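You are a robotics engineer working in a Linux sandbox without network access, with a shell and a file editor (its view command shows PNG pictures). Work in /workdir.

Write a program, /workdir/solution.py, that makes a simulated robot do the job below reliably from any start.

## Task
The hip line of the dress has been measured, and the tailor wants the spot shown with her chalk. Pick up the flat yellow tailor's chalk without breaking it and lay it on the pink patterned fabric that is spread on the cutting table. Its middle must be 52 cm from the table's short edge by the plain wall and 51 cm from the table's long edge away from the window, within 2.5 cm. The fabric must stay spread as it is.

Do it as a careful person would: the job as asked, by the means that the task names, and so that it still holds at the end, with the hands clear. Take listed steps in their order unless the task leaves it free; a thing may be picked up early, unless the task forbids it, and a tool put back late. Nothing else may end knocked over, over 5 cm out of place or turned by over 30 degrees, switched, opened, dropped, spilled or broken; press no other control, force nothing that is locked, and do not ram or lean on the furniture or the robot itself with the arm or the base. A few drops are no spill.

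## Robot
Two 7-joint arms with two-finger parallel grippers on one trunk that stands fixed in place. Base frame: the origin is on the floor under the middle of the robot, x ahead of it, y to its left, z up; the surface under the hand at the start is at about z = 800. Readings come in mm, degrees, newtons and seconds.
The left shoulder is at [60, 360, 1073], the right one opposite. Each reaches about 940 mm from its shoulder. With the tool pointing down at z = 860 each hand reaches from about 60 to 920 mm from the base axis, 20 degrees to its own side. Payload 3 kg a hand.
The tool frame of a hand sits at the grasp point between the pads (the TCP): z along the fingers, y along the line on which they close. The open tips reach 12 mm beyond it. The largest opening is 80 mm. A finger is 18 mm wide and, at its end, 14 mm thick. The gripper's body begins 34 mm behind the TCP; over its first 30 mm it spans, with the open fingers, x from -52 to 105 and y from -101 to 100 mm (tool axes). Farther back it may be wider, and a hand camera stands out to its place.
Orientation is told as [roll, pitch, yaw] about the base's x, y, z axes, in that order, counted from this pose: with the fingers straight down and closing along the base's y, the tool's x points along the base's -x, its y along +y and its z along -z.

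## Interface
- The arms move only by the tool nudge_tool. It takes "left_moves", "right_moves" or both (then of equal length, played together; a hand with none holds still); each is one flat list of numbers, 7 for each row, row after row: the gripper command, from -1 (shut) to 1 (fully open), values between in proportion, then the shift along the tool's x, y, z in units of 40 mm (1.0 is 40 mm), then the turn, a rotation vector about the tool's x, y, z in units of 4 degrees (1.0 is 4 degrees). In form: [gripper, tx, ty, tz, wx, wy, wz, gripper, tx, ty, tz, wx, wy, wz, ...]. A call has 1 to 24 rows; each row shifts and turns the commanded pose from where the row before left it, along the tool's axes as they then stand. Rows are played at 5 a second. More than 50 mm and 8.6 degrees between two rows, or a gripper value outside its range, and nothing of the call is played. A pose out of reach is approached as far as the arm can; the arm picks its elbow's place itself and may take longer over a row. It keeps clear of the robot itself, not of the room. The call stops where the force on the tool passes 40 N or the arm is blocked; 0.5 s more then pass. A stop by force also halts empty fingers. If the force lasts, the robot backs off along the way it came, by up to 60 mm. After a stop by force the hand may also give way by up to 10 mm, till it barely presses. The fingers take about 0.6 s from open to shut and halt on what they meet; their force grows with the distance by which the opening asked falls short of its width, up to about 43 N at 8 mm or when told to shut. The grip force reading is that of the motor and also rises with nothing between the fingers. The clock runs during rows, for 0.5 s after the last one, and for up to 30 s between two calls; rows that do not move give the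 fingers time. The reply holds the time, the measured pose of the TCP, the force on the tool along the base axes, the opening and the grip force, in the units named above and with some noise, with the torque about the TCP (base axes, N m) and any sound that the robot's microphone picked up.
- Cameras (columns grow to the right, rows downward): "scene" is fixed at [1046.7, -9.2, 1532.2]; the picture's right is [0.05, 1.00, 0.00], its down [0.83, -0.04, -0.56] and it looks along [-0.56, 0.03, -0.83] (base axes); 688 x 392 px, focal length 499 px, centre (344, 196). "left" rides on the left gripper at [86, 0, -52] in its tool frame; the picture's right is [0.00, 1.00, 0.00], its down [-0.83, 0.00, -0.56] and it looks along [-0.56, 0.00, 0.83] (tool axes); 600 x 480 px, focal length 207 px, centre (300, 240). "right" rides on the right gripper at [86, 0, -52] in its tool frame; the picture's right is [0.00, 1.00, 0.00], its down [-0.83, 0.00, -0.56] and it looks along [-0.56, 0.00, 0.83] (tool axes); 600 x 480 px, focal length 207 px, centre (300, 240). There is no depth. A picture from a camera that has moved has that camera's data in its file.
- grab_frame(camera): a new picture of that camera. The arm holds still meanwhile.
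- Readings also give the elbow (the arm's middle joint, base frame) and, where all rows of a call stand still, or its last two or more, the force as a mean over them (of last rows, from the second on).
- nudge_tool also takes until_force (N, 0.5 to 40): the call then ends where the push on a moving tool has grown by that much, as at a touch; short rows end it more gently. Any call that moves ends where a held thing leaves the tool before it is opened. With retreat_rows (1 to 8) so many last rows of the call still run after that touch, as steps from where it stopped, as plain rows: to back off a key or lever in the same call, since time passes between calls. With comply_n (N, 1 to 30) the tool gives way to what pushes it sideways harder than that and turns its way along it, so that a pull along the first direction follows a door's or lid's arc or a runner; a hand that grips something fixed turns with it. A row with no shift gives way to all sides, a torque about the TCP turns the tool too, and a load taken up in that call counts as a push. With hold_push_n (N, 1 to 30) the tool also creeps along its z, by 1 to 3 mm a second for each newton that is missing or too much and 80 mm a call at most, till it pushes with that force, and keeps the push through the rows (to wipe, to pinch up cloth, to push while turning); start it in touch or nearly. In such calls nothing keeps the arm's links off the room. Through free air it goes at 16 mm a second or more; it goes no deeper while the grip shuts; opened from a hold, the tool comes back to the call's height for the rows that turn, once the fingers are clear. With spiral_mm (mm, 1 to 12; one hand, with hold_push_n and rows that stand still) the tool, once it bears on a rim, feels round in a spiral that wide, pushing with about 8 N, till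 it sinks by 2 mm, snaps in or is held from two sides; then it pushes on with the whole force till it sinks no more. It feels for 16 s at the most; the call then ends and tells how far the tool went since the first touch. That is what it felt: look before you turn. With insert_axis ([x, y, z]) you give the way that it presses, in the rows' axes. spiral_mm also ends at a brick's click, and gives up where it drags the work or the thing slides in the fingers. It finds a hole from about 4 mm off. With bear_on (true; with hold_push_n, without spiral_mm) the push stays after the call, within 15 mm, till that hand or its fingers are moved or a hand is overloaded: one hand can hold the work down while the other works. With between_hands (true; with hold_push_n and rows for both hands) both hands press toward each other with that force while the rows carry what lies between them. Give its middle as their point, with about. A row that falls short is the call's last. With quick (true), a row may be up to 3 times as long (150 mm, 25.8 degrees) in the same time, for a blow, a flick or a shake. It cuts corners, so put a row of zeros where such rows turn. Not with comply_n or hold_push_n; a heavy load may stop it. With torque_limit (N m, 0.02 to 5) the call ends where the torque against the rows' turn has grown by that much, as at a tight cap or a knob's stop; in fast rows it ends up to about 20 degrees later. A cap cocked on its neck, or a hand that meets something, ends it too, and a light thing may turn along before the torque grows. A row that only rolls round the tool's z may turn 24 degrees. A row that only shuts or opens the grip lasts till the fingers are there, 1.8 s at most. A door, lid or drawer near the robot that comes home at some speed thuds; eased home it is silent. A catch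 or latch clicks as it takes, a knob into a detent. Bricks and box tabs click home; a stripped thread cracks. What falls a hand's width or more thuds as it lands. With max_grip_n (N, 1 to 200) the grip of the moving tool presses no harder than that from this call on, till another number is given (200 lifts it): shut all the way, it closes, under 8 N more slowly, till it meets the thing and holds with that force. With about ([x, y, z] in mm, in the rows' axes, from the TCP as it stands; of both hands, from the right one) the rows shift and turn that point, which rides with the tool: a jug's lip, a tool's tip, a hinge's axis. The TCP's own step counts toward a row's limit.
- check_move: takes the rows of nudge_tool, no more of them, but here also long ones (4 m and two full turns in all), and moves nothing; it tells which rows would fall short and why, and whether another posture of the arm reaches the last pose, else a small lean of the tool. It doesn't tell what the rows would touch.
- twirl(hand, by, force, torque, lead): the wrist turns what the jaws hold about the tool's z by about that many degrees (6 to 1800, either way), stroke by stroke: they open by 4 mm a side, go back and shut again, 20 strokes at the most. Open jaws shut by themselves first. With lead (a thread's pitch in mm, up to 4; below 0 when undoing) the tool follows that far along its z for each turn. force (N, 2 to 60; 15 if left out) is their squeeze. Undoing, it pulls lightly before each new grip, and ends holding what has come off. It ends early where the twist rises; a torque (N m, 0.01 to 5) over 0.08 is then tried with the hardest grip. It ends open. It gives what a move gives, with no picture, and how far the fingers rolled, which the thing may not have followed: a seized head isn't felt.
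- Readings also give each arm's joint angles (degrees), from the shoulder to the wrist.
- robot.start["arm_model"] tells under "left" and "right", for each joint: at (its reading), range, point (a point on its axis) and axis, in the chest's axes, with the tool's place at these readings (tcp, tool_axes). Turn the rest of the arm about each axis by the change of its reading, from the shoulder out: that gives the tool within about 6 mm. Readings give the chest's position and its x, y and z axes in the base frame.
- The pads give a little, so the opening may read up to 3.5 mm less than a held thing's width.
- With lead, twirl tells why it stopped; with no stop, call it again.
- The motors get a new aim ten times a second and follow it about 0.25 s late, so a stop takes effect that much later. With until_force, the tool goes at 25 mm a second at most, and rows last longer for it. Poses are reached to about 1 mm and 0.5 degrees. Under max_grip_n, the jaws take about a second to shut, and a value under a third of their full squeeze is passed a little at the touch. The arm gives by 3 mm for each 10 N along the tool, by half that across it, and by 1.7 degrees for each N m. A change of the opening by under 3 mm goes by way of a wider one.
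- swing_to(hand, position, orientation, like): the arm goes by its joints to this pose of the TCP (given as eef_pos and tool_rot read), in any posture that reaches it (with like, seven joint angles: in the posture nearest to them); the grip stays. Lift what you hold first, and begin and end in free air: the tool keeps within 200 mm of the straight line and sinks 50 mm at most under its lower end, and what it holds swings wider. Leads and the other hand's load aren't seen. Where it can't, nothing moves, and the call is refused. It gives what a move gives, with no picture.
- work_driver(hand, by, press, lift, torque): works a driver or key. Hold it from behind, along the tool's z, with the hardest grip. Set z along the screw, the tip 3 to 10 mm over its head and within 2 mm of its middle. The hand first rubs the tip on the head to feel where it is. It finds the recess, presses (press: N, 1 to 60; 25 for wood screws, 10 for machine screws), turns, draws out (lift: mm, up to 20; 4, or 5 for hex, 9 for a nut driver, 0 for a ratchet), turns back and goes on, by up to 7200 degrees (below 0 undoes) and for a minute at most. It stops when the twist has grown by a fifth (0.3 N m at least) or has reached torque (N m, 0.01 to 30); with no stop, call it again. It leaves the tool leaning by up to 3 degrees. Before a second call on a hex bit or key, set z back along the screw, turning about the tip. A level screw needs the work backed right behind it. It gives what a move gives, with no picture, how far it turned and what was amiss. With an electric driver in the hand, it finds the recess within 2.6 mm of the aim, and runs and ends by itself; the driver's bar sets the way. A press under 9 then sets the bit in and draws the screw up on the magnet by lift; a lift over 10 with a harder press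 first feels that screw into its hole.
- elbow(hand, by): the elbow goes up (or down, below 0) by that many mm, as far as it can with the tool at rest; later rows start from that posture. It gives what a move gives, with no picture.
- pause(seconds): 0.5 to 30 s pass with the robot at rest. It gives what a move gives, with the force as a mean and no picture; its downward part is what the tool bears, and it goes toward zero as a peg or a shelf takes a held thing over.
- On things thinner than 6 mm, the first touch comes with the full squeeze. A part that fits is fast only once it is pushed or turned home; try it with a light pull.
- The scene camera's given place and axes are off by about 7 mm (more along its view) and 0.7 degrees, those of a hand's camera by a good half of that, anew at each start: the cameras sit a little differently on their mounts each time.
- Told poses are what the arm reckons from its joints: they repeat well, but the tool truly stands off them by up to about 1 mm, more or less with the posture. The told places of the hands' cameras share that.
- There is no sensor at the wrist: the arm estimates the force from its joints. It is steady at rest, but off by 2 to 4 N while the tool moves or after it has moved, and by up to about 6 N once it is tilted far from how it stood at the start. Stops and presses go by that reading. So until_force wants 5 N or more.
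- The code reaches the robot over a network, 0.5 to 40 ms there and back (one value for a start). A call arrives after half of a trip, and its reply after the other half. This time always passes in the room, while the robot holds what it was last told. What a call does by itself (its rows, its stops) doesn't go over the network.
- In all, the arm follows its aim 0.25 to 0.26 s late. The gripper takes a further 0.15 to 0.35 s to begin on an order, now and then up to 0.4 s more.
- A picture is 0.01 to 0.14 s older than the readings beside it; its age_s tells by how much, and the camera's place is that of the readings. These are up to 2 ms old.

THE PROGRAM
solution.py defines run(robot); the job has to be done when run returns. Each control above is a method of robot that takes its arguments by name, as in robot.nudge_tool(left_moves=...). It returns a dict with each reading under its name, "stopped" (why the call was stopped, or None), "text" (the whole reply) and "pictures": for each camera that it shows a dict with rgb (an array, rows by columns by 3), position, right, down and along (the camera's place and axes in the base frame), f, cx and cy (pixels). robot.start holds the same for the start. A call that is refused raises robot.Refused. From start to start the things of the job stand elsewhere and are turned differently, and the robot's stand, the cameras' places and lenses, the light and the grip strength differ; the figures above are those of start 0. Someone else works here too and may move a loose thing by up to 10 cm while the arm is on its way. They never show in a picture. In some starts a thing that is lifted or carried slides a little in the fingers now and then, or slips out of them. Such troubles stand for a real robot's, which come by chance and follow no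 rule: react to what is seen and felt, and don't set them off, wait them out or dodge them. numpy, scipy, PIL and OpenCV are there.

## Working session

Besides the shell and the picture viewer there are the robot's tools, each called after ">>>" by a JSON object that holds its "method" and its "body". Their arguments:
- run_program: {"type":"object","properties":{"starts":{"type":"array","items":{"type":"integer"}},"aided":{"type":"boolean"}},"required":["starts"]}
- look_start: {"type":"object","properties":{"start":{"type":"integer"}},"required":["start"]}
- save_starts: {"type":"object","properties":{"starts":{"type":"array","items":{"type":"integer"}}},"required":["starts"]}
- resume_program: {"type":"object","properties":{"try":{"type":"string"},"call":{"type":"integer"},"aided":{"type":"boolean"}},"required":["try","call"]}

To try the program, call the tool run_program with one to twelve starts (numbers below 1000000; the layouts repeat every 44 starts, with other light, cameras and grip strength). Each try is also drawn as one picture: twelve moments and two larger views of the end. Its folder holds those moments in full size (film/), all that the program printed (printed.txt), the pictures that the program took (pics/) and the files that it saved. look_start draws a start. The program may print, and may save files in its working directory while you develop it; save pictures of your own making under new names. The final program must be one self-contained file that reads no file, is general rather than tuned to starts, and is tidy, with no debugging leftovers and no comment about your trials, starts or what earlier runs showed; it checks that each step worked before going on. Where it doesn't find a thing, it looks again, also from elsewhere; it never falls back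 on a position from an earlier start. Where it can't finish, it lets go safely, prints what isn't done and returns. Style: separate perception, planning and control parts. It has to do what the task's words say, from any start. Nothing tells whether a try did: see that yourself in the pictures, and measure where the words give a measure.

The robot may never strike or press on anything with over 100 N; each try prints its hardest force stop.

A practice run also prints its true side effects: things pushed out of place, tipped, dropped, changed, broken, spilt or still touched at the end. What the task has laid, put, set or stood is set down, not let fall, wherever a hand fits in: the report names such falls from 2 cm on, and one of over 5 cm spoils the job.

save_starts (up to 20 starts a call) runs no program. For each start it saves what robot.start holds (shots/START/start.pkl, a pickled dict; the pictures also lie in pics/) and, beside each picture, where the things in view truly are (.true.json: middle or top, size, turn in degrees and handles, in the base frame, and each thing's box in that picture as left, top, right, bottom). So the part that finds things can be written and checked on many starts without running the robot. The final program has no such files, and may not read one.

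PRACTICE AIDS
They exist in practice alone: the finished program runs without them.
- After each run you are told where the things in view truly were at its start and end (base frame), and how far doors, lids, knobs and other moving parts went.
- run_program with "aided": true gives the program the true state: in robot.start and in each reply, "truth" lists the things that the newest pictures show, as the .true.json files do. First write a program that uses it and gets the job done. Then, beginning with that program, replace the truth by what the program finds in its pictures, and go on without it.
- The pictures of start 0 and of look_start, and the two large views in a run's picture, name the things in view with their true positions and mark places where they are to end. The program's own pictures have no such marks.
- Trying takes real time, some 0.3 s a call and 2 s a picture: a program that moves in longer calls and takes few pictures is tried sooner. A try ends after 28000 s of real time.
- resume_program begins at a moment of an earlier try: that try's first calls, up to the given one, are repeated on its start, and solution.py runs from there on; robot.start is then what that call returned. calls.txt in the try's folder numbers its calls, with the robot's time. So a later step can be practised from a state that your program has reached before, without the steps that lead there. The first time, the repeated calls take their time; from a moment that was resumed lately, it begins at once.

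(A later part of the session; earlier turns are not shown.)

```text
go [ 676.1 -253.7  900. ] -> 17.6 [ 676.  -254.4  899.9] [-0.2, 30.0, -170.5] F [-1.3, 1.1, 0.5] w 80.1 0.2 None [] [11.7, 21.7, -0.7, 130.4, 8.1, -2.1, -186.6]
{'name': 'yellow tailor chalk', 'centre': [680.0, -253.0, 805.0], 'size': [53.0, 55.0, 8.0], 'yaw': -153.0, 'tilt': 0, 'foot_top_z': [801.0, 809.0]}

start 4: the program ran to its end; ended at 41 s after 40 calls; force stops 0; side effects: none; picture: runs/005_start4/film.png
truly, at the start (base frame, mm): yellow tailor chalk middle [804.0, -42.0, 805.0], turned -29.0 degrees; cutting table top [835.0, 218.0, 800.0], turned -90.0 degrees; green tape measure middle [556.0, -260.0, 802.0], its own corners [[517.0, -197.0, 800.0], [571.0, -169.0, 800.0], [553.0, -173.0, 800.0], [499.0, -204.0, 800.0]], 97% lying open; pattern weight middle [680.0, -330.0, 821.0], turned -90.0 degrees; pattern weight middle [700.0, -415.0, 820.0], turned -90.0 degrees; pattern weight middle [810.0, -400.0, 820.0], turned -90.0 degrees
truly, at the end (base frame, mm): yellow tailor chalk middle [742.0, 44.0, 805.0], turned -41.0 degrees; cutting table top [835.0, 218.0, 800.0], turned -90.0 degrees; pink wax print fabric middle [909.0, 90.0, 801.0], its own corners [[1187.0, -466.0, 800.0], [1187.0, 647.0, 800.0], [1185.0, 647.0, 801.0], [1185.0, -466.0, 801.0]], 50% lying open; green tape measure middle [556.0, -260.0, 802.0], its own corners [[517.0, -197.0, 800.0], [571.0, -169.0, 800.0], [553.0, -173.0, 800.0], [499.0, -204.0, 800.0]], 97% lying open; pattern weight middle [680.0, -330.0, 821.0], turned -90.0 degrees
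re': [806.0, -45.0, 805.0], 'size': [53.0, 55.0, 8.0], 'yaw': -29.0, 'tilt': 1, 'foot_top_z': [801.0, 810.0]}
go [801.2 -43.5 852. ] -> 29.5 [800.8 -44.  852.3] [0.0, 30.0, -156.9] F [0.9, 0.6, -2.2] w 52.5 4.8 None [] [30.9, 52.1, -8.5, 83.7, 17.6, 15.1, -191.5]
{'name': 'yellow tailor chalk', 'centre': [805.0, -46.0, 840.0], 'size': [53.0, 55.0, 8.0], 'yaw': -28.0, 'tilt': 1, 'foot_top_z': [836.0, 845.0]}
go [740.   50.  852.3] -> 31.9 [738.8  50.3 852.7] [0.0, 30.0, -156.9] F [0.9, 0.0, -0.7] w 52.6 4.7 None [] [44.3, 50.9, -14.5, 87.5, 16.3, 13.7, -179.9]
{'name': 'yellow tailor chalk', 'centre': [743.0, 49.0, 841.0], 'size': [53.0, 55.0, 8.0], 'yaw': -29.0, 'tilt': 1, 'foot_top_z': [836.0, 845.0]}
go [740.  50. 822.] -> 33.3 [740.2  50.6 828.9] [0.0, 30.1, -156.9] F [0.7, 0.5, -1.4] w 45.0 0.0 stopped in row 4 (right hand): the held thing left the tool; the commanded pose is now the measured one [] [43.3, 53.7, -13.4, 86.0, 15.7, 12.1, -179.5]
go [740.   50.  817.5] -> 37.5 [739.2  50.6 822.7] [0.0, 30.1, -157.0] F [0.7, -0.2, -0.2] w 0.1 0.1 stopped in row 19 (right hand): the force on the tool changed by as much as was asked; the commanded pose now lies on the row's line, as far along as the tool got [] [43.1, 54.3, -13.0, 85.9, 15.4, 11.6, -179.2]
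{'name': 'yellow tailor chalk', 'centre': [741.0, 47.0, 804.0], 'size': [53.0, 55.0, 8.0], 'yaw': -46.0, 'tilt': 0, 'foot_top_z': [800.0, 808.0]} {'name': 'pink wax print fabric', 'centre': [909.0, 90.0, 801.0], 'corners': [[1187.0, -466.0, 800.0], [1187.0, 647.0, 800.0], [624.0, 647.0, 800.0], [624.0, -466.0, 800.0]], 'top_z': 802.0, 'own_corners': [[1187.0, -466.0, 800.0], [1187.0, 647.0, 800.0], [1185.0, 647.0, 801.0], [1185.0, -466.0, 801.0]], 'lies_open': 0.5}
39.3 [739.2  50.3 822.3] [0.0, 30.0, -157.0] F [0.2, 0.0, -1.0] w 79.9 0.1 None [] [43.0, 54.3, -13.0, 85.9, 15.4, 11.5, -179.2]
go [739.2  50.3 902.3] -> 41.0 [739.5  50.3 902.1] [0.0, 30.0, -157.0] F [-0.3, 0.8, 0.0] w 79.9 0.1 None [] [44.0, 45.3, -14.5, 89.0, 12.2, 17.4, -177.4]
{'name': 'yellow tailor chalk', 'centre': [742.0, 44.0, 805.0], 'size': [53.0, 55.0, 8.0], 'yaw': -41.0, 'tilt': 0, 'foot_top_z': [801.0, 809.0]} {'name': 'pink wax print fabric', 'centre': [909.0, 90.0, 801.0], 'corners': [[1187.0, -466.0, 800.0], [1187.0, 647.0, 800.0], [624.0, 647.0, 800.0], [624.0, -466.0, 800.0]], 'top_z': 802.0, 'own_corners': [[1187.0, -466.0, 800.0], [1187.0, 647.0, 800.0], [1185.0, 647.0, 801.0], [1185.0, -466.0, 801.0]], 'lies_open': 0.5}

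start 5: the program ran to its end; ended at 41 s after 40 calls; force stops 1, the hardest at 40 N; side effects: chalk yellow broken; picture: runs/005_start5/film.png
truly, at the start (base frame, mm): yellow tailor chalk middle [792.0, -164.0, 805.0], turned -169.0 degrees; cutting table top [785.0, 218.0, 800.0], turned -90.0 degrees; pattern weight middle [630.0, -330.0, 821.0], turned -90.0 degrees; green tape measure middle [506.0, -260.0, 802.0], its own corners [[467.0, -197.0, 800.0], [521.0, -169.0, 800.0], [503.0, -173.0, 800.0], [449.0, -204.0, 800.0]], 97% lying open; pattern weight middle [650.0, -415.0, 820.0], turned -90.0 degrees; pattern weight middle [760.0, -400.0, 820.0], turned -90.0 degrees; pink wax print fabric middle [859.0, 90.0, 801.0], its own corners [[1137.0, -466.0, 800.0], [1137.0, 647.0, 800.0], [1135.0, 647.0, 801.0], [1135.0, -466.0, 801.0]], 50% lying open
truly, at the end (base frame, mm): yellow tailor chalk middle [7447.0, -652.0, -59996.0], turned -167.0 degrees; cutting table top [785.0, 218.0, 800.0], turned -90.0 degrees; pink wax print fabric middle [860.0, 90.0, 801.0], its own corners [[1137.0, -466.0, 800.0], [1137.0, 647.0, 800.0], [1135.0, 647.0, 801.0], [1135.0, -466.0, 801.0]], 50% lying open; green tape measure middle [506.0, -260.0, 802.0], its own corners [[467.0, -197.0, 800.0], [521.0, -169.0, 800.0], [503.0, -173.0, 800.0], [449.0, -204.0, 800.0]], 97% lying open; pattern weight middle [630.0, -330.0, 821.0], turned -90.0 degrees
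 the tool passed its limit at 40 N (the readings are from after the stop); the commanded pose is now the measured one [] [20.3, 46.9, -4.4, 98.2, 14.4, 5.2, -190.8]
{'name': 'yellow tailor chalk', 'centre': [7447.0, -652.0, -59996.0], 'size': [53.0, 55.0, 8.0], 'yaw': -167.0, 'tilt': 7, 'foot_top_z': [-60004.0, -59987.0]}
go [ 786.8 -165.3  860.5] -> 30.4 [ 788.  -165.6  858.7] [0.2, 29.9, -164.8] F [1.5, -0.7, 0.1] w 0.0 8.7 None [] [19.0, 42.9, -3.6, 99.6, 9.4, 7.8, -187.1]
{'name': 'yellow tailor chalk', 'centre': [7447.0, -652.0, -59996.0], 'size': [53.0, 55.0, 8.0], 'yaw': -167.0, 'tilt': 7, 'foot_top_z': [-60004.0, -59987.0]}
go [740.   50.  858.7] -> 33.9 [740.8  51.2 859.5] [0.2, 29.9, -164.9] F [1.3, 0.3, 0.0] w 0.0 8.7 None [] [46.9, 51.1, -18.1, 86.6, 8.1, 16.1, -163.6]
{'name': 'yellow tailor chalk', 'centre': [7447.0, -652.0, -59996.0], 'size': [53.0, 55.0, 8.0], 'yaw': -167.0, 'tilt': 7, 'foot_top_z': [-60004.0, -59987.0]}
go [740.   50.  830.5] -> 35.3 [740.5  49.3 829.9] [0.2, 29.9, -164.8] F [0.2, 0.4, -1.5] w 0.0 8.2 None [] [45.9, 54.2, -17.0, 85.7, 7.8, 13.8, -163.1]
go [740.  50. 826.] -> 37.4 [739.8  50.  826.1] [0.2, 29.9, -164.8] F [0.4, 0.2, 0.3] w 0.0 8.6 None [] [45.8, 54.6, -17.0, 85.5, 7.7, 13.5, -162.9]
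{'name': 'yellow tailor chalk', 'centre': [7447.0, -652.0, -59996.0], 'size': [53.0, 55.0, 8.0], 'yaw': -167.0, 'tilt': 7, 'foot_top_z': [-60004.0, -59987.0]} {'name': 'pink wax print fabric', 'centre': [860.0, 90.0, 801.0], 'corners': [[1137.0, -466.0, 800.0], [1137.0, 647.0, 800.0], [574.0, 646.0, 800.0], [574.0, -466.0, 800.0]], 'top_z': 802.0, 'own_corners': [[1137.0, -466.0, 800.0], [1137.0, 647.0, 800.0], [1135.0, 647.0, 801.0], [1135.0, -466.0, 801.0]], 'lies_open': 0.5}
38.9 [739.9  50.  826.1] [0.2, 29.9, -164.8] F [0.8, 0.1, 0.3] w 80.0 0.2 None [] [45.8, 54.6, -17.0, 85.5, 7.7, 13.5, -162.9]
go [739.9  50.  906.1] -> 40.7 [738.7  50.2 906.3] [0.2, 29.9, -164.8] F [0.7, 0.3, -0.8] w 80.0 0.0 None [] [47.7, 45.7, -19.1, 88.6, 7.1, 19.4, -163.6]
{'name': 'yellow tailor chalk', 'centre': [7447.0, -652.0, -59996.0], 'size': [53.0, 55.0, 8.0], 'yaw': -167.0, 'tilt': 7, 'foot_top_z': [-60004.0, -59987.0]} {'name': 'pink wax print fabric', 'centre': [860.0, 90.0, 801.0], 'corners': [[1137.0, -466.0, 800.0], [1137.0, 647.0, 800.0], [574.0, 646.0, 800.0], [574.0, -466.0, 800.0]], 'top_z': 802.0, 'own_corners': [[1137.0, -466.0, 800.0], [1137.0, 647.0, 800.0], [1135.0, 647.0, 801.0], [1135.0, -466.0, 801.0]], 'lies_open': 0.5}

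start 7: the program ran to its end; ended at 37 s after 40 calls; force stops 0; side effects: none; picture: runs/005_start7/film.png
truly, at the start (base frame, mm): yellow tailor chalk middle [643.0, 32.0, 805.0], turned 65.0 degrees; cutting table top [835.0, 218.0, 800.0], turned -90.0 degrees; green tape measure middle [556.0, -260.0, 802.0], its own corners [[517.0, -197.0, 800.0], [571.0, -169.0, 800.0], [553.0, -173.0, 800.0], [499.0, -204.0, 800.0]], 97% lying open; pattern weight middle [680.0, -330.0, 821.0], turned -90.0 degrees; pattern weight middle [700.0, -415.0, 820.0], turned -90.0 degrees; pattern weight middle [810.0, -400.0, 820.0], turned -90.0 degrees; pink wax print fabric middle [909.0, 90.0, 801.0], its own corners [[1187.0, -466.0, 800.0], [1187.0, 647.0, 800.0], [1185.0, 647.0, 801.0], [1185.0, -466.0, 801.0]], 50% lying open
truly, at the end (base frame, mm): yellow tailor chalk middle [740.0, 56.0, 805.0], turned 66.0 degrees; cutting table top [835.0, 218.0, 800.0], turned -90.0 degrees; pink wax print fabric middle [909.0, 90.0, 801.0], its own corners [[1187.0, -466.0, 800.0], [1187.0, 647.0, 800.0], [1185.0, 647.0, 801.0], [1185.0, -466.0, 801.0]], 50% lying open; green tape measure middle [556.0, -260.0, 802.0], its own corners [[517.0, -197.0, 800.0], [571.0, -169.0, 800.0], [553.0, -173.0, 800.0], [499.0, -204.0, 800.0]], 97% lying open; pattern weight middle [680.0, -330.0, 821.0], turned -90.0 degrees
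0.0, 29.8, -145.9] F [-1.3, -1.8, 1.1] w 79.9 0.0 None [] [35.4, 41.2, -0.4, 111.3, 7.6, -2.3, -186.6]
26.9 [639.9  30.9 817.7] [0.2, 30.2, -146.2] F [-1.5, -1.5, 0.6] w 52.1 5.8 None [] [36.1, 41.3, -1.1, 111.5, 7.7, -2.9, -186.0]
{'name': 'yellow tailor chalk', 'centre': [640.0, 36.0, 805.0], 'size': [53.0, 55.0, 8.0], 'yaw': 66.0, 'tilt': 2, 'foot_top_z': [800.0, 810.0]}
go [639.9  30.9 852.7] -> 28.4 [639.5  30.7 852.1] [0.2, 30.1, -146.3] F [0.0, -0.7, 0.2] w 52.1 5.3 None [] [36.6, 36.6, -1.8, 113.2, 6.6, 0.1, -184.9]
{'name': 'yellow tailor chalk', 'centre': [640.0, 36.0, 840.0], 'size': [53.0, 55.0, 8.0], 'yaw': 66.0, 'tilt': 2, 'foot_top_z': [835.0, 845.0]}
go [740.   50.  852.1] -> 30.4 [740.   50.9 852.5] [0.2, 30.1, -146.2] F [-2.4, -0.9, 0.1] w 52.1 5.9 None [] [31.8, 49.7, -0.4, 87.7, 5.6, 12.6, -187.2]
{'name': 'yellow tailor chalk', 'centre': [740.0, 56.0, 840.0], 'size': [53.0, 55.0, 8.0], 'yaw': 66.0, 'tilt': 2, 'foot_top_z': [835.0, 845.0]}
go [740.   50.  822.7] -> 31.7 [741.1  49.8 822.8] [0.2, 30.2, -146.3] F [-1.3, -1.1, 0.7] w 52.1 5.8 None [] [31.2, 53.3, 0.2, 86.2, 4.9, 10.4, -187.0]
go [740.   50.  818.2] -> 34.2 [739.5  50.7 817.9] [0.2, 30.1, -146.2] F [-1.3, -0.6, 0.6] w 52.1 5.4 None [] [31.2, 53.7, 0.2, 86.2, 4.8, 10.0, -186.9]
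{'name': 'yellow tailor chalk', 'centre': [740.0, 56.0, 805.0], 'size': [53.0, 55.0, 8.0], 'yaw': 66.0, 'tilt': 2, 'foot_top_z': [800.0, 810.0]} {'name': 'pink wax print fabric', 'centre': [909.0, 90.0, 801.0], 'corners': [[1187.0, -466.0, 800.0], [1187.0, 647.0, 800.0], [624.0, 647.0, 800.0], [624.0, -466.0, 800.0]], 'top_z': 802.0, 'own_corners': [[1187.0, -466.0, 800.0], [1187.0, 647.0, 800.0], [1185.0, 647.0, 801.0], [1185.0, -466.0, 801.0]], 'lies_open': 0.5}
35.6 [739.5  50.7 817.9] [0.2, 30.1, -146.3] F [-1.0, -0.4, 0.4] w 79.9 0.1 None [] [31.2, 53.7, 0.2, 86.2, 4.8, 10.0, -186.9]
go [739.5  50.7 897.9] -> 37.3 [739.6  50.4 896.9] [0.2, 30.1, -146.3] F [-2.0, -2.2, -0.5] w 79.9 0.0 None [] [32.1, 44.7, -0.9, 89.4, 5.3, 15.9, -186.7]
{'name': 'yellow tailor chalk', 'centre': [740.0, 56.0, 805.0], 'size': [53.0, 55.0, 8.0], 'yaw': 66.0, 'tilt': 0, 'foot_top_z': [801.0, 809.0]} {'name': 'pink wax print fabric', 'centre': [909.0, 90.0, 801.0], 'corners': [[1187.0, -466.0, 800.0], [1187.0, 647.0, 800.0], [624.0, 647.0, 800.0], [624.0, -466.0, 800.0]], 'top_z': 802.0, 'own_corners': [[1187.0, -466.0, 800.0], [1187.0, 647.0, 800.0], [1185.0, 647.0, 801.0], [1185.0, -466.0, 801.0]], 'lies_open': 0.5}

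start 8: the program ran to its end; ended at 19 s after 20 calls; force stops 0; side effects: none; picture: runs/005_start8/film.png
truly, at the start (base frame, mm): yellow tailor chalk middle [886.0, -323.0, 805.0], turned 82.0 degrees; cutting table top [885.0, 218.0, 800.0], turned -90.0 degrees; green tape measure middle [606.0, -260.0, 802.0], its own corners [[567.0, -197.0, 800.0], [621.0, -168.0, 800.0], [603.0, -173.0, 800.0], [549.0, -203.0, 800.0]], 97% lying open; pattern weight middle [730.0, -330.0, 821.0], turned -90.0 degrees; pattern weight middle [750.0, -415.0, 820.0], turned -90.0 degrees; pattern weight middle [860.0, -400.0, 820.0], turned -90.0 degrees; pink wax print fabric middle [959.0, 90.0, 801.0], its own corners [[1237.0, -466.0, 800.0], [1237.0, 647.0, 800.0], [1235.0, 647.0, 801.0], [1235.0, -466.0, 801.0]], 50% lying open
truly, at the end (base frame, mm): yellow tailor chalk middle [886.0, -323.0, 805.0], turned 82.0 degrees; cutting table top [885.0, 218.0, 800.0], turned -90.0 degrees; pattern weight middle [860.0, -400.0, 820.0], turned -90.0 degrees; pattern weight middle [730.0, -330.0, 821.0], turned -90.0 degrees; pattern weight middle [750.0, -415.0, 820.0], turned -90.0 degrees; green tape measure middle [606.0, -260.0, 802.0], its own corners [[567.0, -197.0, 800.0], [621.0, -168.0, 800.0], [603.0, -173.0, 800.0], [549.0, -203.0, 800.0]], 97% lying open; pink wax print fabric middle [959.0, 90.0, 801.0], its own corners [[1237.0, -466.0, 800.0], [1237.0, 647.0, 800.0], [1235.0, 647.0, 801.0], [1235.0, -466.0, 801.0]], 50% lying open; light switch middle [1293.0, -468.0, 847.0], turned to 6.0 degrees (shut -6.0, open 6.0)
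truly, parts that move: light switch turns from -6 (shut) to 6 (open) degrees: 6 at the start, 6 to 6 on the way, 6 at the end
0, 800.0], 'size': [1360.0, 690.0], 'yaw': -90.0}, {'name': 'pattern weight', 'centre': [860.0, -400.0, 820.0], 'size': [56.0, 56.0, 39.0], 'yaw': -90.0, 'tilt': 0, 'foot_top_z': [801.0, 840.0]}, {'name': 'pattern weight', 'centre': [730.0, -330.0, 821.0], 'size': [56.0, 56.0, 39.0], 'yaw': -90.0, 'tilt': 0, 'foot_top_z': [801.0, 840.0]}, {'name': 'pattern weight', 'centre': [750.0, -415.0, 820.0], 'size': [56.0, 56.0, 39.0], 'yaw': -90.0, 'tilt': 0, 'foot_top_z': [801.0, 840.0]}, {'name': 'green tape measure', 'centre': [606.0, -260.0, 802.0], 'corners': [[662.0, -440.0, 810.0], [666.0, -108.0, 809.0], [574.0, -49.0, 814.0], [544.0, -443.0, 810.0]], 'top_z': 820.0, 'own_corners': [[567.0, -197.0, 800.0], [621.0, -168.0, 800.0], [603.0, -173.0, 800.0], [549.0, -203.0, 800.0]], 'lies_open': 0.97}], 'pictures': {}}
{'stopped': None, 'text': 'right hand would fall short: row 2, 3 (row 2: the arm is stretched; short by 56.0 mm and 0.0 degrees; no clear posture reaches the last pose from here)', 'right hand would fall short': 'row 2, 3 (row 2: the arm is stretched; short by 56.0 mm and 0.0 degrees; no clear posture reaches the last pose from here)', 'truth': [{'name': 'yellow tailor chalk', 'centre': [886.0, -323.0, 805.0], 'size': [53.0, 55.0, 8.0], 'yaw': 82.0, 'tilt': 0, 'foot_top_z': [801.0, 809.0]}, {'name': 'cutting table', 'top': [885.0, 218.0, 800.0], 'size': [1360.0, 690.0], 'yaw': -90.0}, {'name': 'pattern weight', 'centre': [860.0, -400.0, 820.0], 'size': [56.0, 56.0, 39.0], 'yaw': -90.0, 'tilt': 0, 'foot_top_z': [801.0, 840.0]}, {'name': 'pattern weight', 'centre': [730.0, -330.0, 821.0], 'size': [56.0, 56.0, 39.0], 'yaw': -90.0, 'tilt': 0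, 'foot_top_z': [801.0, 840.0]}, {'name': 'pattern weight', 'centre': [750.0, -415.0, 820.0], 'size': [56.0, 56.0, 39.0], 'yaw': -90.0, 'tilt': 0, 'foot_top_z': [801.0, 840.0]}, {'name': 'green tape measure', 'centre': [606.0, -260.0, 802.0], 'corners': [[662.0, -440.0, 810.0], [666.0, -108.0, 809.0], [574.0, -49.0, 814.0], [544.0, -443.0, 810.0]], 'top_z': 820.0, 'own_corners': [[567.0, -197.0, 800.0], [621.0, -168.0, 800.0], [603.0, -173.0, 800.0], [549.0, -203.0, 800.0]], 'lies_open': 0.97}], 'pictures': {}}
go [ 882.  -323.2  900. ] -> 18.6 [ 881.7 -323.   900. ] [-0.1, 29.9, -177.2] F [-1.0, 0.9, 2.3] w 80.1 0.1 None [] [12.2, 50.5, -11.9, 79.2, 19.3, 22.0, -191.9]
{'name': 'yellow tailor chalk', 'centre': [886.0, -323.0, 805.0], 'size': [53.0, 55.0, 8.0], 'yaw': 82.0, 'tilt': 0, 'foot_top_z': [801.0, 809.0]}

start 9: the program ran to its end; ended at 19 s after 20 calls; force stops 0; side effects: none; picture: runs/005_start9/film.png
truly, at the start (base frame, mm): yellow tailor chalk middle [802.0, -254.0, 805.0], turned 47.0 degrees; cutting table top [835.0, 218.0, 800.0], turned -90.0 degrees; green tape measure middle [556.0, -260.0, 802.0], its own corners [[517.0, -197.0, 800.0], [571.0, -169.0, 800.0], [553.0, -173.0, 800.0], [499.0, -204.0, 800.0]], 97% lying open; pattern weight middle [680.0, -330.0, 821.0], turned -90.0 degrees; pattern weight middle [700.0, -415.0, 820.0], turned -90.0 degrees; pattern weight middle [810.0, -400.0, 820.0], turned -90.0 degrees; pink wax print fabric middle [909.0, 90.0, 801.0], its own corners [[1187.0, -466.0, 800.0], [1187.0, 647.0, 800.0], [1185.0, 647.0, 801.0], [1185.0, -466.0, 801.0]], 50% lying open
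truly, at the end (base frame, mm): yellow tailor chalk middle [802.0, -254.0, 805.0], turned 47.0 degrees; cutting table top [835.0, 218.0, 800.0], turned -90.0 degrees; pattern weight middle [680.0, -330.0, 821.0], turned -90.0 degrees; pattern weight middle [810.0, -400.0, 820.0], turned -90.0 degrees; pattern weight middle [700.0, -415.0, 820.0], turned -90.0 degrees; green tape measure middle [556.0, -260.0, 802.0], its own corners [[517.0, -197.0, 800.0], [571.0, -169.0, 800.0], [553.0, -173.0, 800.0], [499.0, -204.0, 800.0]], 97% lying open; pink wax print fabric middle [909.0, 90.0, 801.0], its own corners [[1187.0, -466.0, 800.0], [1187.0, 647.0, 800.0], [1185.0, 647.0, 801.0], [1185.0, -466.0, 801.0]], 50% lying open
43.0, 810.0]], 'top_z': 820.0, 'own_corners': [[517.0, -197.0, 800.0], [571.0, -169.0, 800.0], [553.0, -173.0, 800.0], [499.0, -204.0, 800.0]], 'lies_open': 0.97}, {'name': 'pink wax print fabric', 'centre': [909.0, 90.0, 801.0], 'corners': [[1187.0, -466.0, 800.0], [1187.0, 647.0, 800.0], [624.0, 647.0, 800.0], [624.0, -466.0, 800.0]], 'top_z': 802.0, 'own_corners': [[1187.0, -466.0, 800.0], [1187.0, 647.0, 800.0], [1185.0, 647.0, 801.0], [1185.0, -466.0, 801.0]], 'lies_open': 0.5}], 'pictures': {}}
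{'stopped': None, 'text': 'right hand would fall short: row 3 (row 3: the arm is stretched; short by 72.0 mm and 0.0 degrees; no clear posture reaches the last pose from here)', 'right hand would fall short': 'row 3 (row 3: the arm is stretched; short by 72.0 mm and 0.0 degrees; no clear posture reaches the last pose from here)', 'truth': [{'name': 'yellow tailor chalk', 'centre': [802.0, -254.0, 805.0], 'size': [53.0, 55.0, 8.0], 'yaw': 47.0, 'tilt': 0, 'foot_top_z': [801.0, 809.0]}, {'name': 'cutting table', 'top': [835.0, 218.0, 800.0], 'size': [1360.0, 690.0], 'yaw': -90.0}, {'name': 'pattern weight', 'centre': [680.0, -330.0, 821.0], 'size': [56.0, 56.0, 39.0], 'yaw': -90.0, 'tilt': 0, 'foot_top_z': [801.0, 840.0]}, {'name': 'pattern weight', 'centre': [700.0, -415.0, 820.0], 'size': [56.0, 56.0, 39.0], 'yaw': -90.0, 'tilt': 0, 'foot_top_z': [801.0, 840.0]}, {'name': 'pattern weight', 'centre': [810.0, -400.0, 820.0], 'size': [56.0, 56.0, 39.0], 'yaw': -90.0, 'tilt': 0, 'foot_top_z': [801.0, 840.0]}, {'name': 'green tape measure', 'centre': [556.0, -260.0, 802.0], 'corners': [[612.0, -441.0, 810.0], [616.0, -109.0, 809.0], [524.0, -49.0, 814.0], [494.0, -443.0, 810.0]], 'top_z': 820.0, 'own_corners': [[517.0, -197.0, 800.0], [571.0, -169.0, 800.0], [553.0, -173.0, 800.0], [499.0, -204.0, 800.0]], 'lies_open': 0.97}, {'name': 'pink wax print fabric', 'centre': [909.0, 90.0, 801.0], 'corners': [[1187.0, -466.0, 800.0], [1187.0, 647.0, 800.0], [624.0, 647.0, 800.0], [624.0, -466.0, 800.0]], 'top_z': 802.0, 'own_corners': [[1187.0, -466.0, 800.0], [1187.0, 647.0, 800.0], [1185.0, 647.0, 801.0], [1185.0, -466.0, 801.0]], 'lies_open': 0.5}], 'pictures': {}}
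go [ 798.  -254.6  900. ] -> 18.6 [ 797.9 -254.   900.4] [0.1, 30.0, -171.6] F [-1.7, 0.3, -3.6] w 80.1 0.0 None [] [16.7, 37.3, -8.0, 102.6, 16.9, 10.8, -192.6]
{'name': 'yellow tailor chalk', 'centre': [802.0, -254.0, 805.0], 'size': [53.0, 55.0, 8.0], 'yaw': 47.0, 'tilt': 0, 'foot_top_z': [801.0, 809.0]}

start 10: the program ran to its end; ended at 17 s after 20 calls; force stops 0; side effects: none; picture: runs/005_start10/film.png
truly, at the start (base frame, mm): yellow tailor chalk middle [797.0, -347.0, 805.0], turned -85.0 degrees; cutting table top [835.0, 168.0, 800.0], turned -90.0 degrees; green tape measure middle [556.0, -310.0, 802.0], its own corners [[517.0, -247.0, 800.0], [571.0, -219.0, 800.0], [553.0, -223.0, 800.0], [499.0, -254.0, 800.0]], 97% lying open; pattern weight middle [680.0, -380.0, 821.0], turned -90.0 degrees; pattern weight middle [700.0, -465.0, 820.0], turned -90.0 degrees; pattern weight middle [810.0, -450.0, 820.0], turned -90.0 degrees; pink wax print fabric middle [909.0, 40.0, 801.0], its own corners [[1187.0, -516.0, 800.0], [1187.0, 597.0, 800.0], [1185.0, 597.0, 801.0], [1185.0, -516.0, 801.0]], 50% lying open
truly, at the end (base frame, mm): yellow tailor chalk middle [797.0, -347.0, 805.0], turned -85.0 degrees; cutting table top [835.0, 168.0, 800.0], turned -90.0 degrees; pattern weight middle [810.0, -450.0, 820.0], turned -90.0 degrees; pattern weight middle [680.0, -380.0, 821.0], turned -90.0 degrees; pattern weight middle [700.0, -465.0, 820.0], turned -90.0 degrees; green tape measure middle [556.0, -310.0, 802.0], its own corners [[517.0, -247.0, 800.0], [571.0, -219.0, 800.0], [553.0, -223.0, 800.0], [499.0, -254.0, 800.0]], 97% lying open; pink wax print fabric middle [909.0, 40.0, 801.0], its own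 corners [[1187.0, -516.0, 800.0], [1187.0, 597.0, 800.0], [1185.0, 597.0, 801.0], [1185.0, -516.0, 801.0]], 50% lying open
3.0, 810.0]], 'top_z': 820.0, 'own_corners': [[517.0, -247.0, 800.0], [571.0, -219.0, 800.0], [553.0, -223.0, 800.0], [499.0, -254.0, 800.0]], 'lies_open': 0.97}, {'name': 'pink wax print fabric', 'centre': [909.0, 40.0, 801.0], 'corners': [[1187.0, -516.0, 800.0], [1187.0, 597.0, 800.0], [624.0, 597.0, 800.0], [624.0, -516.0, 800.0]], 'top_z': 802.0, 'own_corners': [[1187.0, -516.0, 800.0], [1187.0, 597.0, 800.0], [1185.0, 597.0, 801.0], [1185.0, -516.0, 801.0]], 'lies_open': 0.5}], 'pictures': {}}
{'stopped': None, 'text': 'right hand would fall short: row 3 (row 3: the arm is stretched; short by 60.0 mm and 0.0 degrees; no clear posture reaches the last pose from here)', 'right hand would fall short': 'row 3 (row 3: the arm is stretched; short by 60.0 mm and 0.0 degrees; no clear posture reaches the last pose from here)', 'truth': [{'name': 'yellow tailor chalk', 'centre': [797.0, -347.0, 805.0], 'size': [53.0, 55.0, 8.0], 'yaw': -85.0, 'tilt': 0, 'foot_top_z': [801.0, 809.0]}, {'name': 'cutting table', 'top': [835.0, 168.0, 800.0], 'size': [1360.0, 690.0], 'yaw': -90.0}, {'name': 'pattern weight', 'centre': [680.0, -380.0, 821.0], 'size': [56.0, 56.0, 39.0], 'yaw': -90.0, 'tilt': 0, 'foot_top_z': [801.0, 840.0]}, {'name': 'pattern weight', 'centre': [700.0, -465.0, 820.0], 'size': [56.0, 56.0, 39.0], 'yaw': -90.0, 'tilt': 0, 'foot_top_z': [801.0, 840.0]}, {'name': 'pattern weight', 'centre': [810.0, -450.0, 820.0], 'size': [56.0, 56.0, 39.0], 'yaw': -90.0, 'tilt': 0, 'foot_top_z': [801.0, 840.0]}, {'name': 'green tape measure', 'centre': [556.0, -310.0, 802.0], 'corners': [[612.0, -491.0, 810.0], [616.0, -159.0, 809.0], [524.0, -99.0, 814.0], [494.0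, -493.0, 810.0]], 'top_z': 820.0, 'own_corners': [[517.0, -247.0, 800.0], [571.0, -219.0, 800.0], [553.0, -223.0, 800.0], [499.0, -254.0, 800.0]], 'lies_open': 0.97}, {'name': 'pink wax print fabric', 'centre': [909.0, 40.0, 801.0], 'corners': [[1187.0, -516.0, 800.0], [1187.0, 597.0, 800.0], [624.0, 597.0, 800.0], [624.0, -516.0, 800.0]], 'top_z': 802.0, 'own_corners': [[1187.0, -516.0, 800.0], [1187.0, 597.0, 800.0], [1185.0, 597.0, 801.0], [1185.0, -516.0, 801.0]], 'lies_open': 0.5}], 'pictures': {}}
go [ 793.  -347.1  900. ] -> 17.2 [ 793.  -346.2  900.3] [0.0, 29.7, -178.7] F [-1.1, 0.4, -0.4] w 80.0 0.1 None [] [10.2, 35.7, -8.2, 105.5, 17.9, 9.9, -193.4]
{'name': 'yellow tailor chalk', 'centre': [797.0, -347.0, 805.0], 'size': [53.0, 55.0, 8.0], 'yaw': -85.0, 'tilt': 0, 'foot_top_z': [801.0, 809.0]}

start 13: the program ran to its end; ended at 39 s after 40 calls; force stops 0; side effects: none; picture: runs/005_start13/film.png
truly, at the start (base frame, mm): yellow tailor chalk middle [853.0, -86.0, 806.0], turned 126.0 degrees; cutting table top [885.0, 218.0, 800.0], turned -90.0 degrees; green tape measure middle [606.0, -260.0, 802.0], its own corners [[567.0, -197.0, 800.0], [621.0, -169.0, 800.0], [603.0, -173.0, 800.0], [549.0, -204.0, 800.0]], 97% lying open; pattern weight middle [730.0, -330.0, 821.0], turned -90.0 degrees; pattern weight middle [750.0, -415.0, 820.0], turned -90.0 degrees; pattern weight middle [860.0, -400.0, 820.0], turned -90.0 degrees
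truly, at the end (base frame, mm): yellow tailor chalk middle [744.0, 52.0, 805.0], turned 124.0 degrees; cutting table top [885.0, 218.0, 800.0], turned -90.0 degrees; pink wax print fabric middle [959.0, 90.0, 801.0], its own corners [[1237.0, -466.0, 800.0], [1237.0, 647.0, 800.0], [1235.0, 647.0, 801.0], [1235.0, -466.0, 801.0]], 50% lying open; green tape measure middle [606.0, -260.0, 802.0], its own corners [[567.0, -197.0, 800.0], [621.0, -169.0, 800.0], [603.0, -173.0, 800.0], [549.0, -204.0, 800.0]], 97% lying open; pattern weight middle [730.0, -330.0, 821.0], turned -90.0 degrees
5 None [] [24.8, 61.5, -7.1, 71.2, 14.4, 17.9, -188.8]
{'name': 'yellow tailor chalk', 'centre': [853.0, -84.0, 805.0], 'size': [53.0, 55.0, 8.0], 'yaw': 125.0, 'tilt': 0, 'foot_top_z': [801.0, 809.0]}
go [848.2 -87.1 853.5] -> 29.1 [848.4 -87.  854.2] [0.0, 30.0, -160.7] F [-2.0, -0.1, -1.3] w 52.6 6.9 None [] [24.9, 57.2, -7.3, 73.6, 13.4, 19.9, -188.1]
{'name': 'yellow tailor chalk', 'centre': [853.0, -84.0, 841.0], 'size': [53.0, 55.0, 8.0], 'yaw': 125.0, 'tilt': 0, 'foot_top_z': [837.0, 845.0]}
go [740.   50.  854.2] -> 32.1 [740.4  50.9 854.7] [0.0, 30.1, -160.7] F [-1.9, -0.6, -2.1] w 52.6 5.8 None [] [45.2, 51.1, -15.9, 87.1, 11.6, 14.4, -171.5]
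{'name': 'yellow tailor chalk', 'centre': [745.0, 54.0, 840.0], 'size': [53.0, 55.0, 8.0], 'yaw': 124.0, 'tilt': 4, 'foot_top_z': [834.0, 847.0]}
go [740.   50.  823.5] -> 33.5 [739.8  49.7 823.1] [0.0, 30.0, -160.7] F [-2.5, -0.7, -2.7] w 52.6 6.8 None [] [44.0, 54.5, -14.5, 85.8, 11.2, 12.1, -171.1]
go [740.  50. 819.] -> 35.5 [740.   49.4 819.8] [0.0, 30.0, -160.7] F [-3.5, 0.5, -0.2] w 52.6 5.9 stopped in row 8 (right hand): the force on the tool changed by as much as was asked; the commanded pose now lies on the row's line, as far along as the tool got [] [43.9, 54.9, -14.4, 85.6, 11.1, 11.9, -171.1]
{'name': 'yellow tailor chalk', 'centre': [744.0, 52.0, 806.0], 'size': [53.0, 55.0, 8.0], 'yaw': 124.0, 'tilt': 4, 'foot_top_z': [800.0, 812.0]} {'name': 'pink wax print fabric', 'centre': [959.0, 90.0, 801.0], 'corners': [[1237.0, -466.0, 800.0], [1237.0, 647.0, 800.0], [674.0, 647.0, 800.0], [674.0, -466.0, 800.0]], 'top_z': 802.0, 'own_corners': [[1237.0, -466.0, 800.0], [1237.0, 647.0, 800.0], [1235.0, 647.0, 801.0], [1235.0, -466.0, 801.0]], 'lies_open': 0.5}
36.9 [740.   49.4 819.8] [0.0, 30.0, -160.7] F [-2.5, 0.7, -0.9] w 79.9 0.1 None [] [43.9, 54.9, -14.4, 85.6, 11.1, 11.9, -171.1]
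go [740.   49.4 899.8] -> 38.6 [740.8  50.  899.3] [0.0, 30.0, -160.7] F [-3.0, 0.6, -1.6] w 79.9 0.1 None [] [44.6, 45.9, -15.5, 88.6, 8.2, 17.7, -169.9]
{'name': 'yellow tailor chalk', 'centre': [744.0, 52.0, 805.0], 'size': [53.0, 55.0, 8.0], 'yaw': 124.0, 'tilt': 0, 'foot_top_z': [801.0, 809.0]} {'name': 'pink wax print fabric', 'centre': [959.0, 90.0, 801.0], 'corners': [[1237.0, -466.0, 800.0], [1237.0, 647.0, 800.0], [674.0, 647.0, 800.0], [674.0, -466.0, 800.0]], 'top_z': 802.0, 'own_corners': [[1237.0, -466.0, 800.0], [1237.0, 647.0, 800.0], [1235.0, 647.0, 801.0], [1235.0, -466.0, 801.0]], 'lies_open': 0.5}

start 16: the program ran to its end; ended at 41 s after 40 calls; force stops 0; side effects: none; picture: runs/005_start16/film.png
truly, at the start (base frame, mm): yellow tailor chalk middle [784.0, -119.0, 805.0], turned -35.0 degrees; cutting table top [935.0, 218.0, 800.0], turned -90.0 degrees; green tape measure middle [656.0, -260.0, 802.0], its own corners [[617.0, -197.0, 800.0], [671.0, -169.0, 800.0], [653.0, -173.0, 800.0], [599.0, -204.0, 800.0]], 97% lying open; pattern weight middle [780.0, -330.0, 821.0], turned -90.0 degrees; pattern weight middle [800.0, -415.0, 820.0], turned -90.0 degrees
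truly, at the end (base frame, mm): yellow tailor chalk middle [800.0, -114.0, 806.0], turned -30.0 degrees; cutting table top [935.0, 218.0, 800.0], turned -90.0 degrees; pink wax print fabric middle [1010.0, 90.0, 801.0], its own corners [[1287.0, -466.0, 800.0], [1286.0, 647.0, 800.0], [1284.0, 647.0, 801.0], [1285.0, -466.0, 801.0]], 50% lying open; green tape measure middle [656.0, -260.0, 802.0], its own corners [[617.0, -197.0, 800.0], [671.0, -169.0, 800.0], [653.0, -173.0, 800.0], [599.0, -204.0, 800.0]], 97% lying open; pattern weight middle [780.0, -330.0, 820.0], turned -90.0 degrees
1, -0.2, 1.3] w 80.1 0.0 None [] [22.9, 48.8, -3.5, 96.0, 14.0, 5.4, -190.7]
29.7 [ 780.3 -119.3  821.6] [0.3, 30.2, -161.8] F [-3.5, -1.3, 12.9] w 10.1 7.1 None [] [23.6, 48.4, -4.3, 96.2, 13.5, 5.4, -189.7]
{'name': 'yellow tailor chalk', 'centre': [801.0, -115.0, 805.0], 'size': [53.0, 55.0, 8.0], 'yaw': -34.0, 'tilt': 4, 'foot_top_z': [799.0, 812.0]}
go [ 780.3 -119.3  856.6] -> 31.3 [ 780.3 -119.5  852.7] [0.5, 29.8, -161.7] F [1.2, 0.6, 0.6] w 0.0 9.1 None [] [24.4, 44.5, -5.5, 97.7, 12.2, 8.3, -188.3]
{'name': 'yellow tailor chalk', 'centre': [800.0, -114.0, 806.0], 'size': [53.0, 55.0, 8.0], 'yaw': -30.0, 'tilt': 3, 'foot_top_z': [800.0, 812.0]}
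go [740.   50.  852.7] -> 34.2 [740.6  49.7 853.3] [0.6, 29.8, -161.7] F [1.9, -1.0, 0.1] w 0.0 8.8 None [] [46.4, 51.5, -17.4, 86.8, 11.5, 15.1, -169.8]
{'name': 'yellow tailor chalk', 'centre': [800.0, -114.0, 806.0], 'size': [53.0, 55.0, 8.0], 'yaw': -30.0, 'tilt': 3, 'foot_top_z': [800.0, 812.0]}
go [740.   50.  826.6] -> 35.6 [739.5  51.  826.6] [0.6, 29.8, -161.6] F [-0.1, -0.8, 1.2] w 0.0 9.2 None [] [45.6, 54.5, -16.4, 85.5, 11.2, 13.2, -169.2]
go [740.   50.  822.1] -> 38.1 [740.5  50.3 821.9] [0.6, 29.8, -161.7] F [1.9, 0.0, 1.2] w 0.0 8.7 None [] [45.4, 55.1, -16.2, 85.2, 11.1, 13.0, -169.2]
{'name': 'yellow tailor chalk', 'centre': [800.0, -114.0, 806.0], 'size': [53.0, 55.0, 8.0], 'yaw': -30.0, 'tilt': 3, 'foot_top_z': [800.0, 812.0]} {'name': 'pink wax print fabric', 'centre': [1010.0, 90.0, 801.0], 'corners': [[1287.0, -466.0, 800.0], [1286.0, 647.0, 800.0], [723.0, 644.0, 800.0], [724.0, -465.0, 800.0]], 'top_z': 811.0, 'own_corners': [[1287.0, -466.0, 800.0], [1286.0, 647.0, 800.0], [1284.0, 647.0, 801.0], [1285.0, -466.0, 801.0]], 'lies_open': 0.5}
39.7 [740.4  50.3 822. ] [0.6, 29.8, -161.7] F [2.0, 0.0, 0.7] w 80.1 0.1 None [] [45.4, 55.1, -16.2, 85.2, 11.1, 13.0, -169.2]
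go [740.4  50.3 902. ] -> 41.4 [739.3  50.2 902.3] [0.5, 29.8, -161.7] F [0.8, 0.2, 0.0] w 80.1 0.1 None [] [47.3, 46.1, -18.5, 88.5, 10.2, 18.8, -169.5]
{'name': 'yellow tailor chalk', 'centre': [800.0, -114.0, 806.0], 'size': [53.0, 55.0, 8.0], 'yaw': -30.0, 'tilt': 3, 'foot_top_z': [800.0, 812.0]} {'name': 'pink wax print fabric', 'centre': [1010.0, 90.0, 801.0], 'corners': [[1287.0, -466.0, 800.0], [1286.0, 647.0, 800.0], [723.0, 644.0, 800.0], [724.0, -465.0, 800.0]], 'top_z': 811.0, 'own_corners': [[1287.0, -466.0, 800.0], [1286.0, 647.0, 800.0], [1284.0, 647.0, 801.0], [1285.0, -466.0, 801.0]], 'lies_open': 0.5}

start 18: the program ran to its end; ended at 17 s after 20 calls; force stops 0; side effects: none; picture: runs/005_start18/film.png
truly, at the start (base frame, mm): yellow tailor chalk middle [760.0, -294.0, 805.0], turned -91.0 degrees; cutting table top [885.0, 168.0, 800.0], turned -90.0 degrees; green tape measure middle [606.0, -310.0, 802.0], its own corners [[567.0, -247.0, 800.0], [621.0, -218.0, 800.0], [603.0, -223.0, 800.0], [549.0, -253.0, 800.0]], 97% lying open; pattern weight middle [730.0, -380.0, 821.0], turned -90.0 degrees; pattern weight middle [750.0, -465.0, 820.0], turned -90.0 degrees
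truly, at the end (base frame, mm): yellow tailor chalk middle [760.0, -294.0, 805.0], turned -91.0 degrees; cutting table top [885.0, 168.0, 800.0], turned -90.0 degrees; pattern weight middle [730.0, -380.0, 821.0], turned -90.0 degrees; green tape measure middle [606.0, -310.0, 802.0], its own corners [[567.0, -247.0, 800.0], [621.0, -218.0, 800.0], [603.0, -223.0, 800.0], [549.0, -253.0, 800.0]], 97% lying open; pattern weight middle [750.0, -465.0, 820.0], turned -90.0 degrees; pattern weight middle [860.0, -450.0, 820.0], turned -90.0 degrees; pink wax print fabric middle [959.0, 41.0, 801.0], its own corners [[1237.0, -516.0, 800.0], [1237.0, 597.0, 800.0], [1235.0, 597.0, 801.0], [1235.0, -516.0, 801.0]], 50% lying open
[801.0, 840.0]}, {'name': 'pattern weight', 'centre': [860.0, -450.0, 820.0], 'size': [56.0, 56.0, 39.0], 'yaw': -90.0, 'tilt': 0, 'foot_top_z': [801.0, 840.0]}, {'name': 'pink wax print fabric', 'centre': [959.0, 41.0, 801.0], 'corners': [[1237.0, -516.0, 800.0], [1237.0, 597.0, 800.0], [674.0, 597.0, 800.0], [674.0, -516.0, 800.0]], 'top_z': 802.0, 'own_corners': [[1237.0, -516.0, 800.0], [1237.0, 597.0, 800.0], [1235.0, 597.0, 801.0], [1235.0, -516.0, 801.0]], 'lies_open': 0.5}], 'pictures': {}}
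{'stopped': None, 'text': 'right hand would fall short: row 3 (row 3: the arm is stretched; short by 25.0 mm and 0.0 degrees; no clear posture reaches the last pose from here)', 'right hand would fall short': 'row 3 (row 3: the arm is stretched; short by 25.0 mm and 0.0 degrees; no clear posture reaches the last pose from here)', 'truth': [{'name': 'yellow tailor chalk', 'centre': [760.0, -294.0, 805.0], 'size': [53.0, 55.0, 8.0], 'yaw': -91.0, 'tilt': 0, 'foot_top_z': [801.0, 809.0]}, {'name': 'cutting table', 'top': [885.0, 168.0, 800.0], 'size': [1360.0, 690.0], 'yaw': -90.0}, {'name': 'pattern weight', 'centre': [730.0, -380.0, 821.0], 'size': [56.0, 56.0, 39.0], 'yaw': -90.0, 'tilt': 0, 'foot_top_z': [801.0, 840.0]}, {'name': 'green tape measure', 'centre': [606.0, -310.0, 802.0], 'corners': [[662.0, -490.0, 810.0], [666.0, -158.0, 809.0], [574.0, -99.0, 814.0], [544.0, -493.0, 810.0]], 'top_z': 820.0, 'own_corners': [[567.0, -247.0, 800.0], [621.0, -218.0, 800.0], [603.0, -223.0, 800.0], [549.0, -253.0, 800.0]], 'lies_open': 0.97}, {'name': 'pattern weight', 'centre': [750.0, -465.0, 820.0], 'size': [56.0, 56.0, 39.0], 'yaw': -90.0, 'tilt': 0, 'foot_top_z': [801.0, 840.0]}, {'name': 'pattern weight', 'centre': [860.0, -450.0, 820.0], 'size': [56.0, 56.0, 39.0], 'yaw': -90.0, 'tilt': 0, 'foot_top_z': [801.0, 840.0]}, {'name': 'pink wax print fabric', 'centre': [959.0, 41.0, 801.0], 'corners': [[1237.0, -516.0, 800.0], [1237.0, 597.0, 800.0], [674.0, 597.0, 800.0], [674.0, -516.0, 800.0]], 'top_z': 802.0, 'own_corners': [[1237.0, -516.0, 800.0], [1237.0, 597.0, 800.0], [1235.0, 597.0, 801.0], [1235.0, -516.0, 801.0]], 'lies_open': 0.5}], 'pictures': {}}
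go [ 756.  -294.4  900. ] -> 17.4 [ 755.9 -294.2  900. ] [0.1, 29.7, -174.5] F [-0.1, -2.0, -0.1] w 80.0 0.0 None [] [10.8, 30.7, -4.4, 114.1, 11.1, 5.6, -188.6]
{'name': 'yellow tailor chalk', 'centre': [760.0, -294.0, 805.0], 'size': [53.0, 55.0, 8.0], 'yaw': -91.0, 'tilt': 0, 'foot_top_z': [801.0, 809.0]}
```

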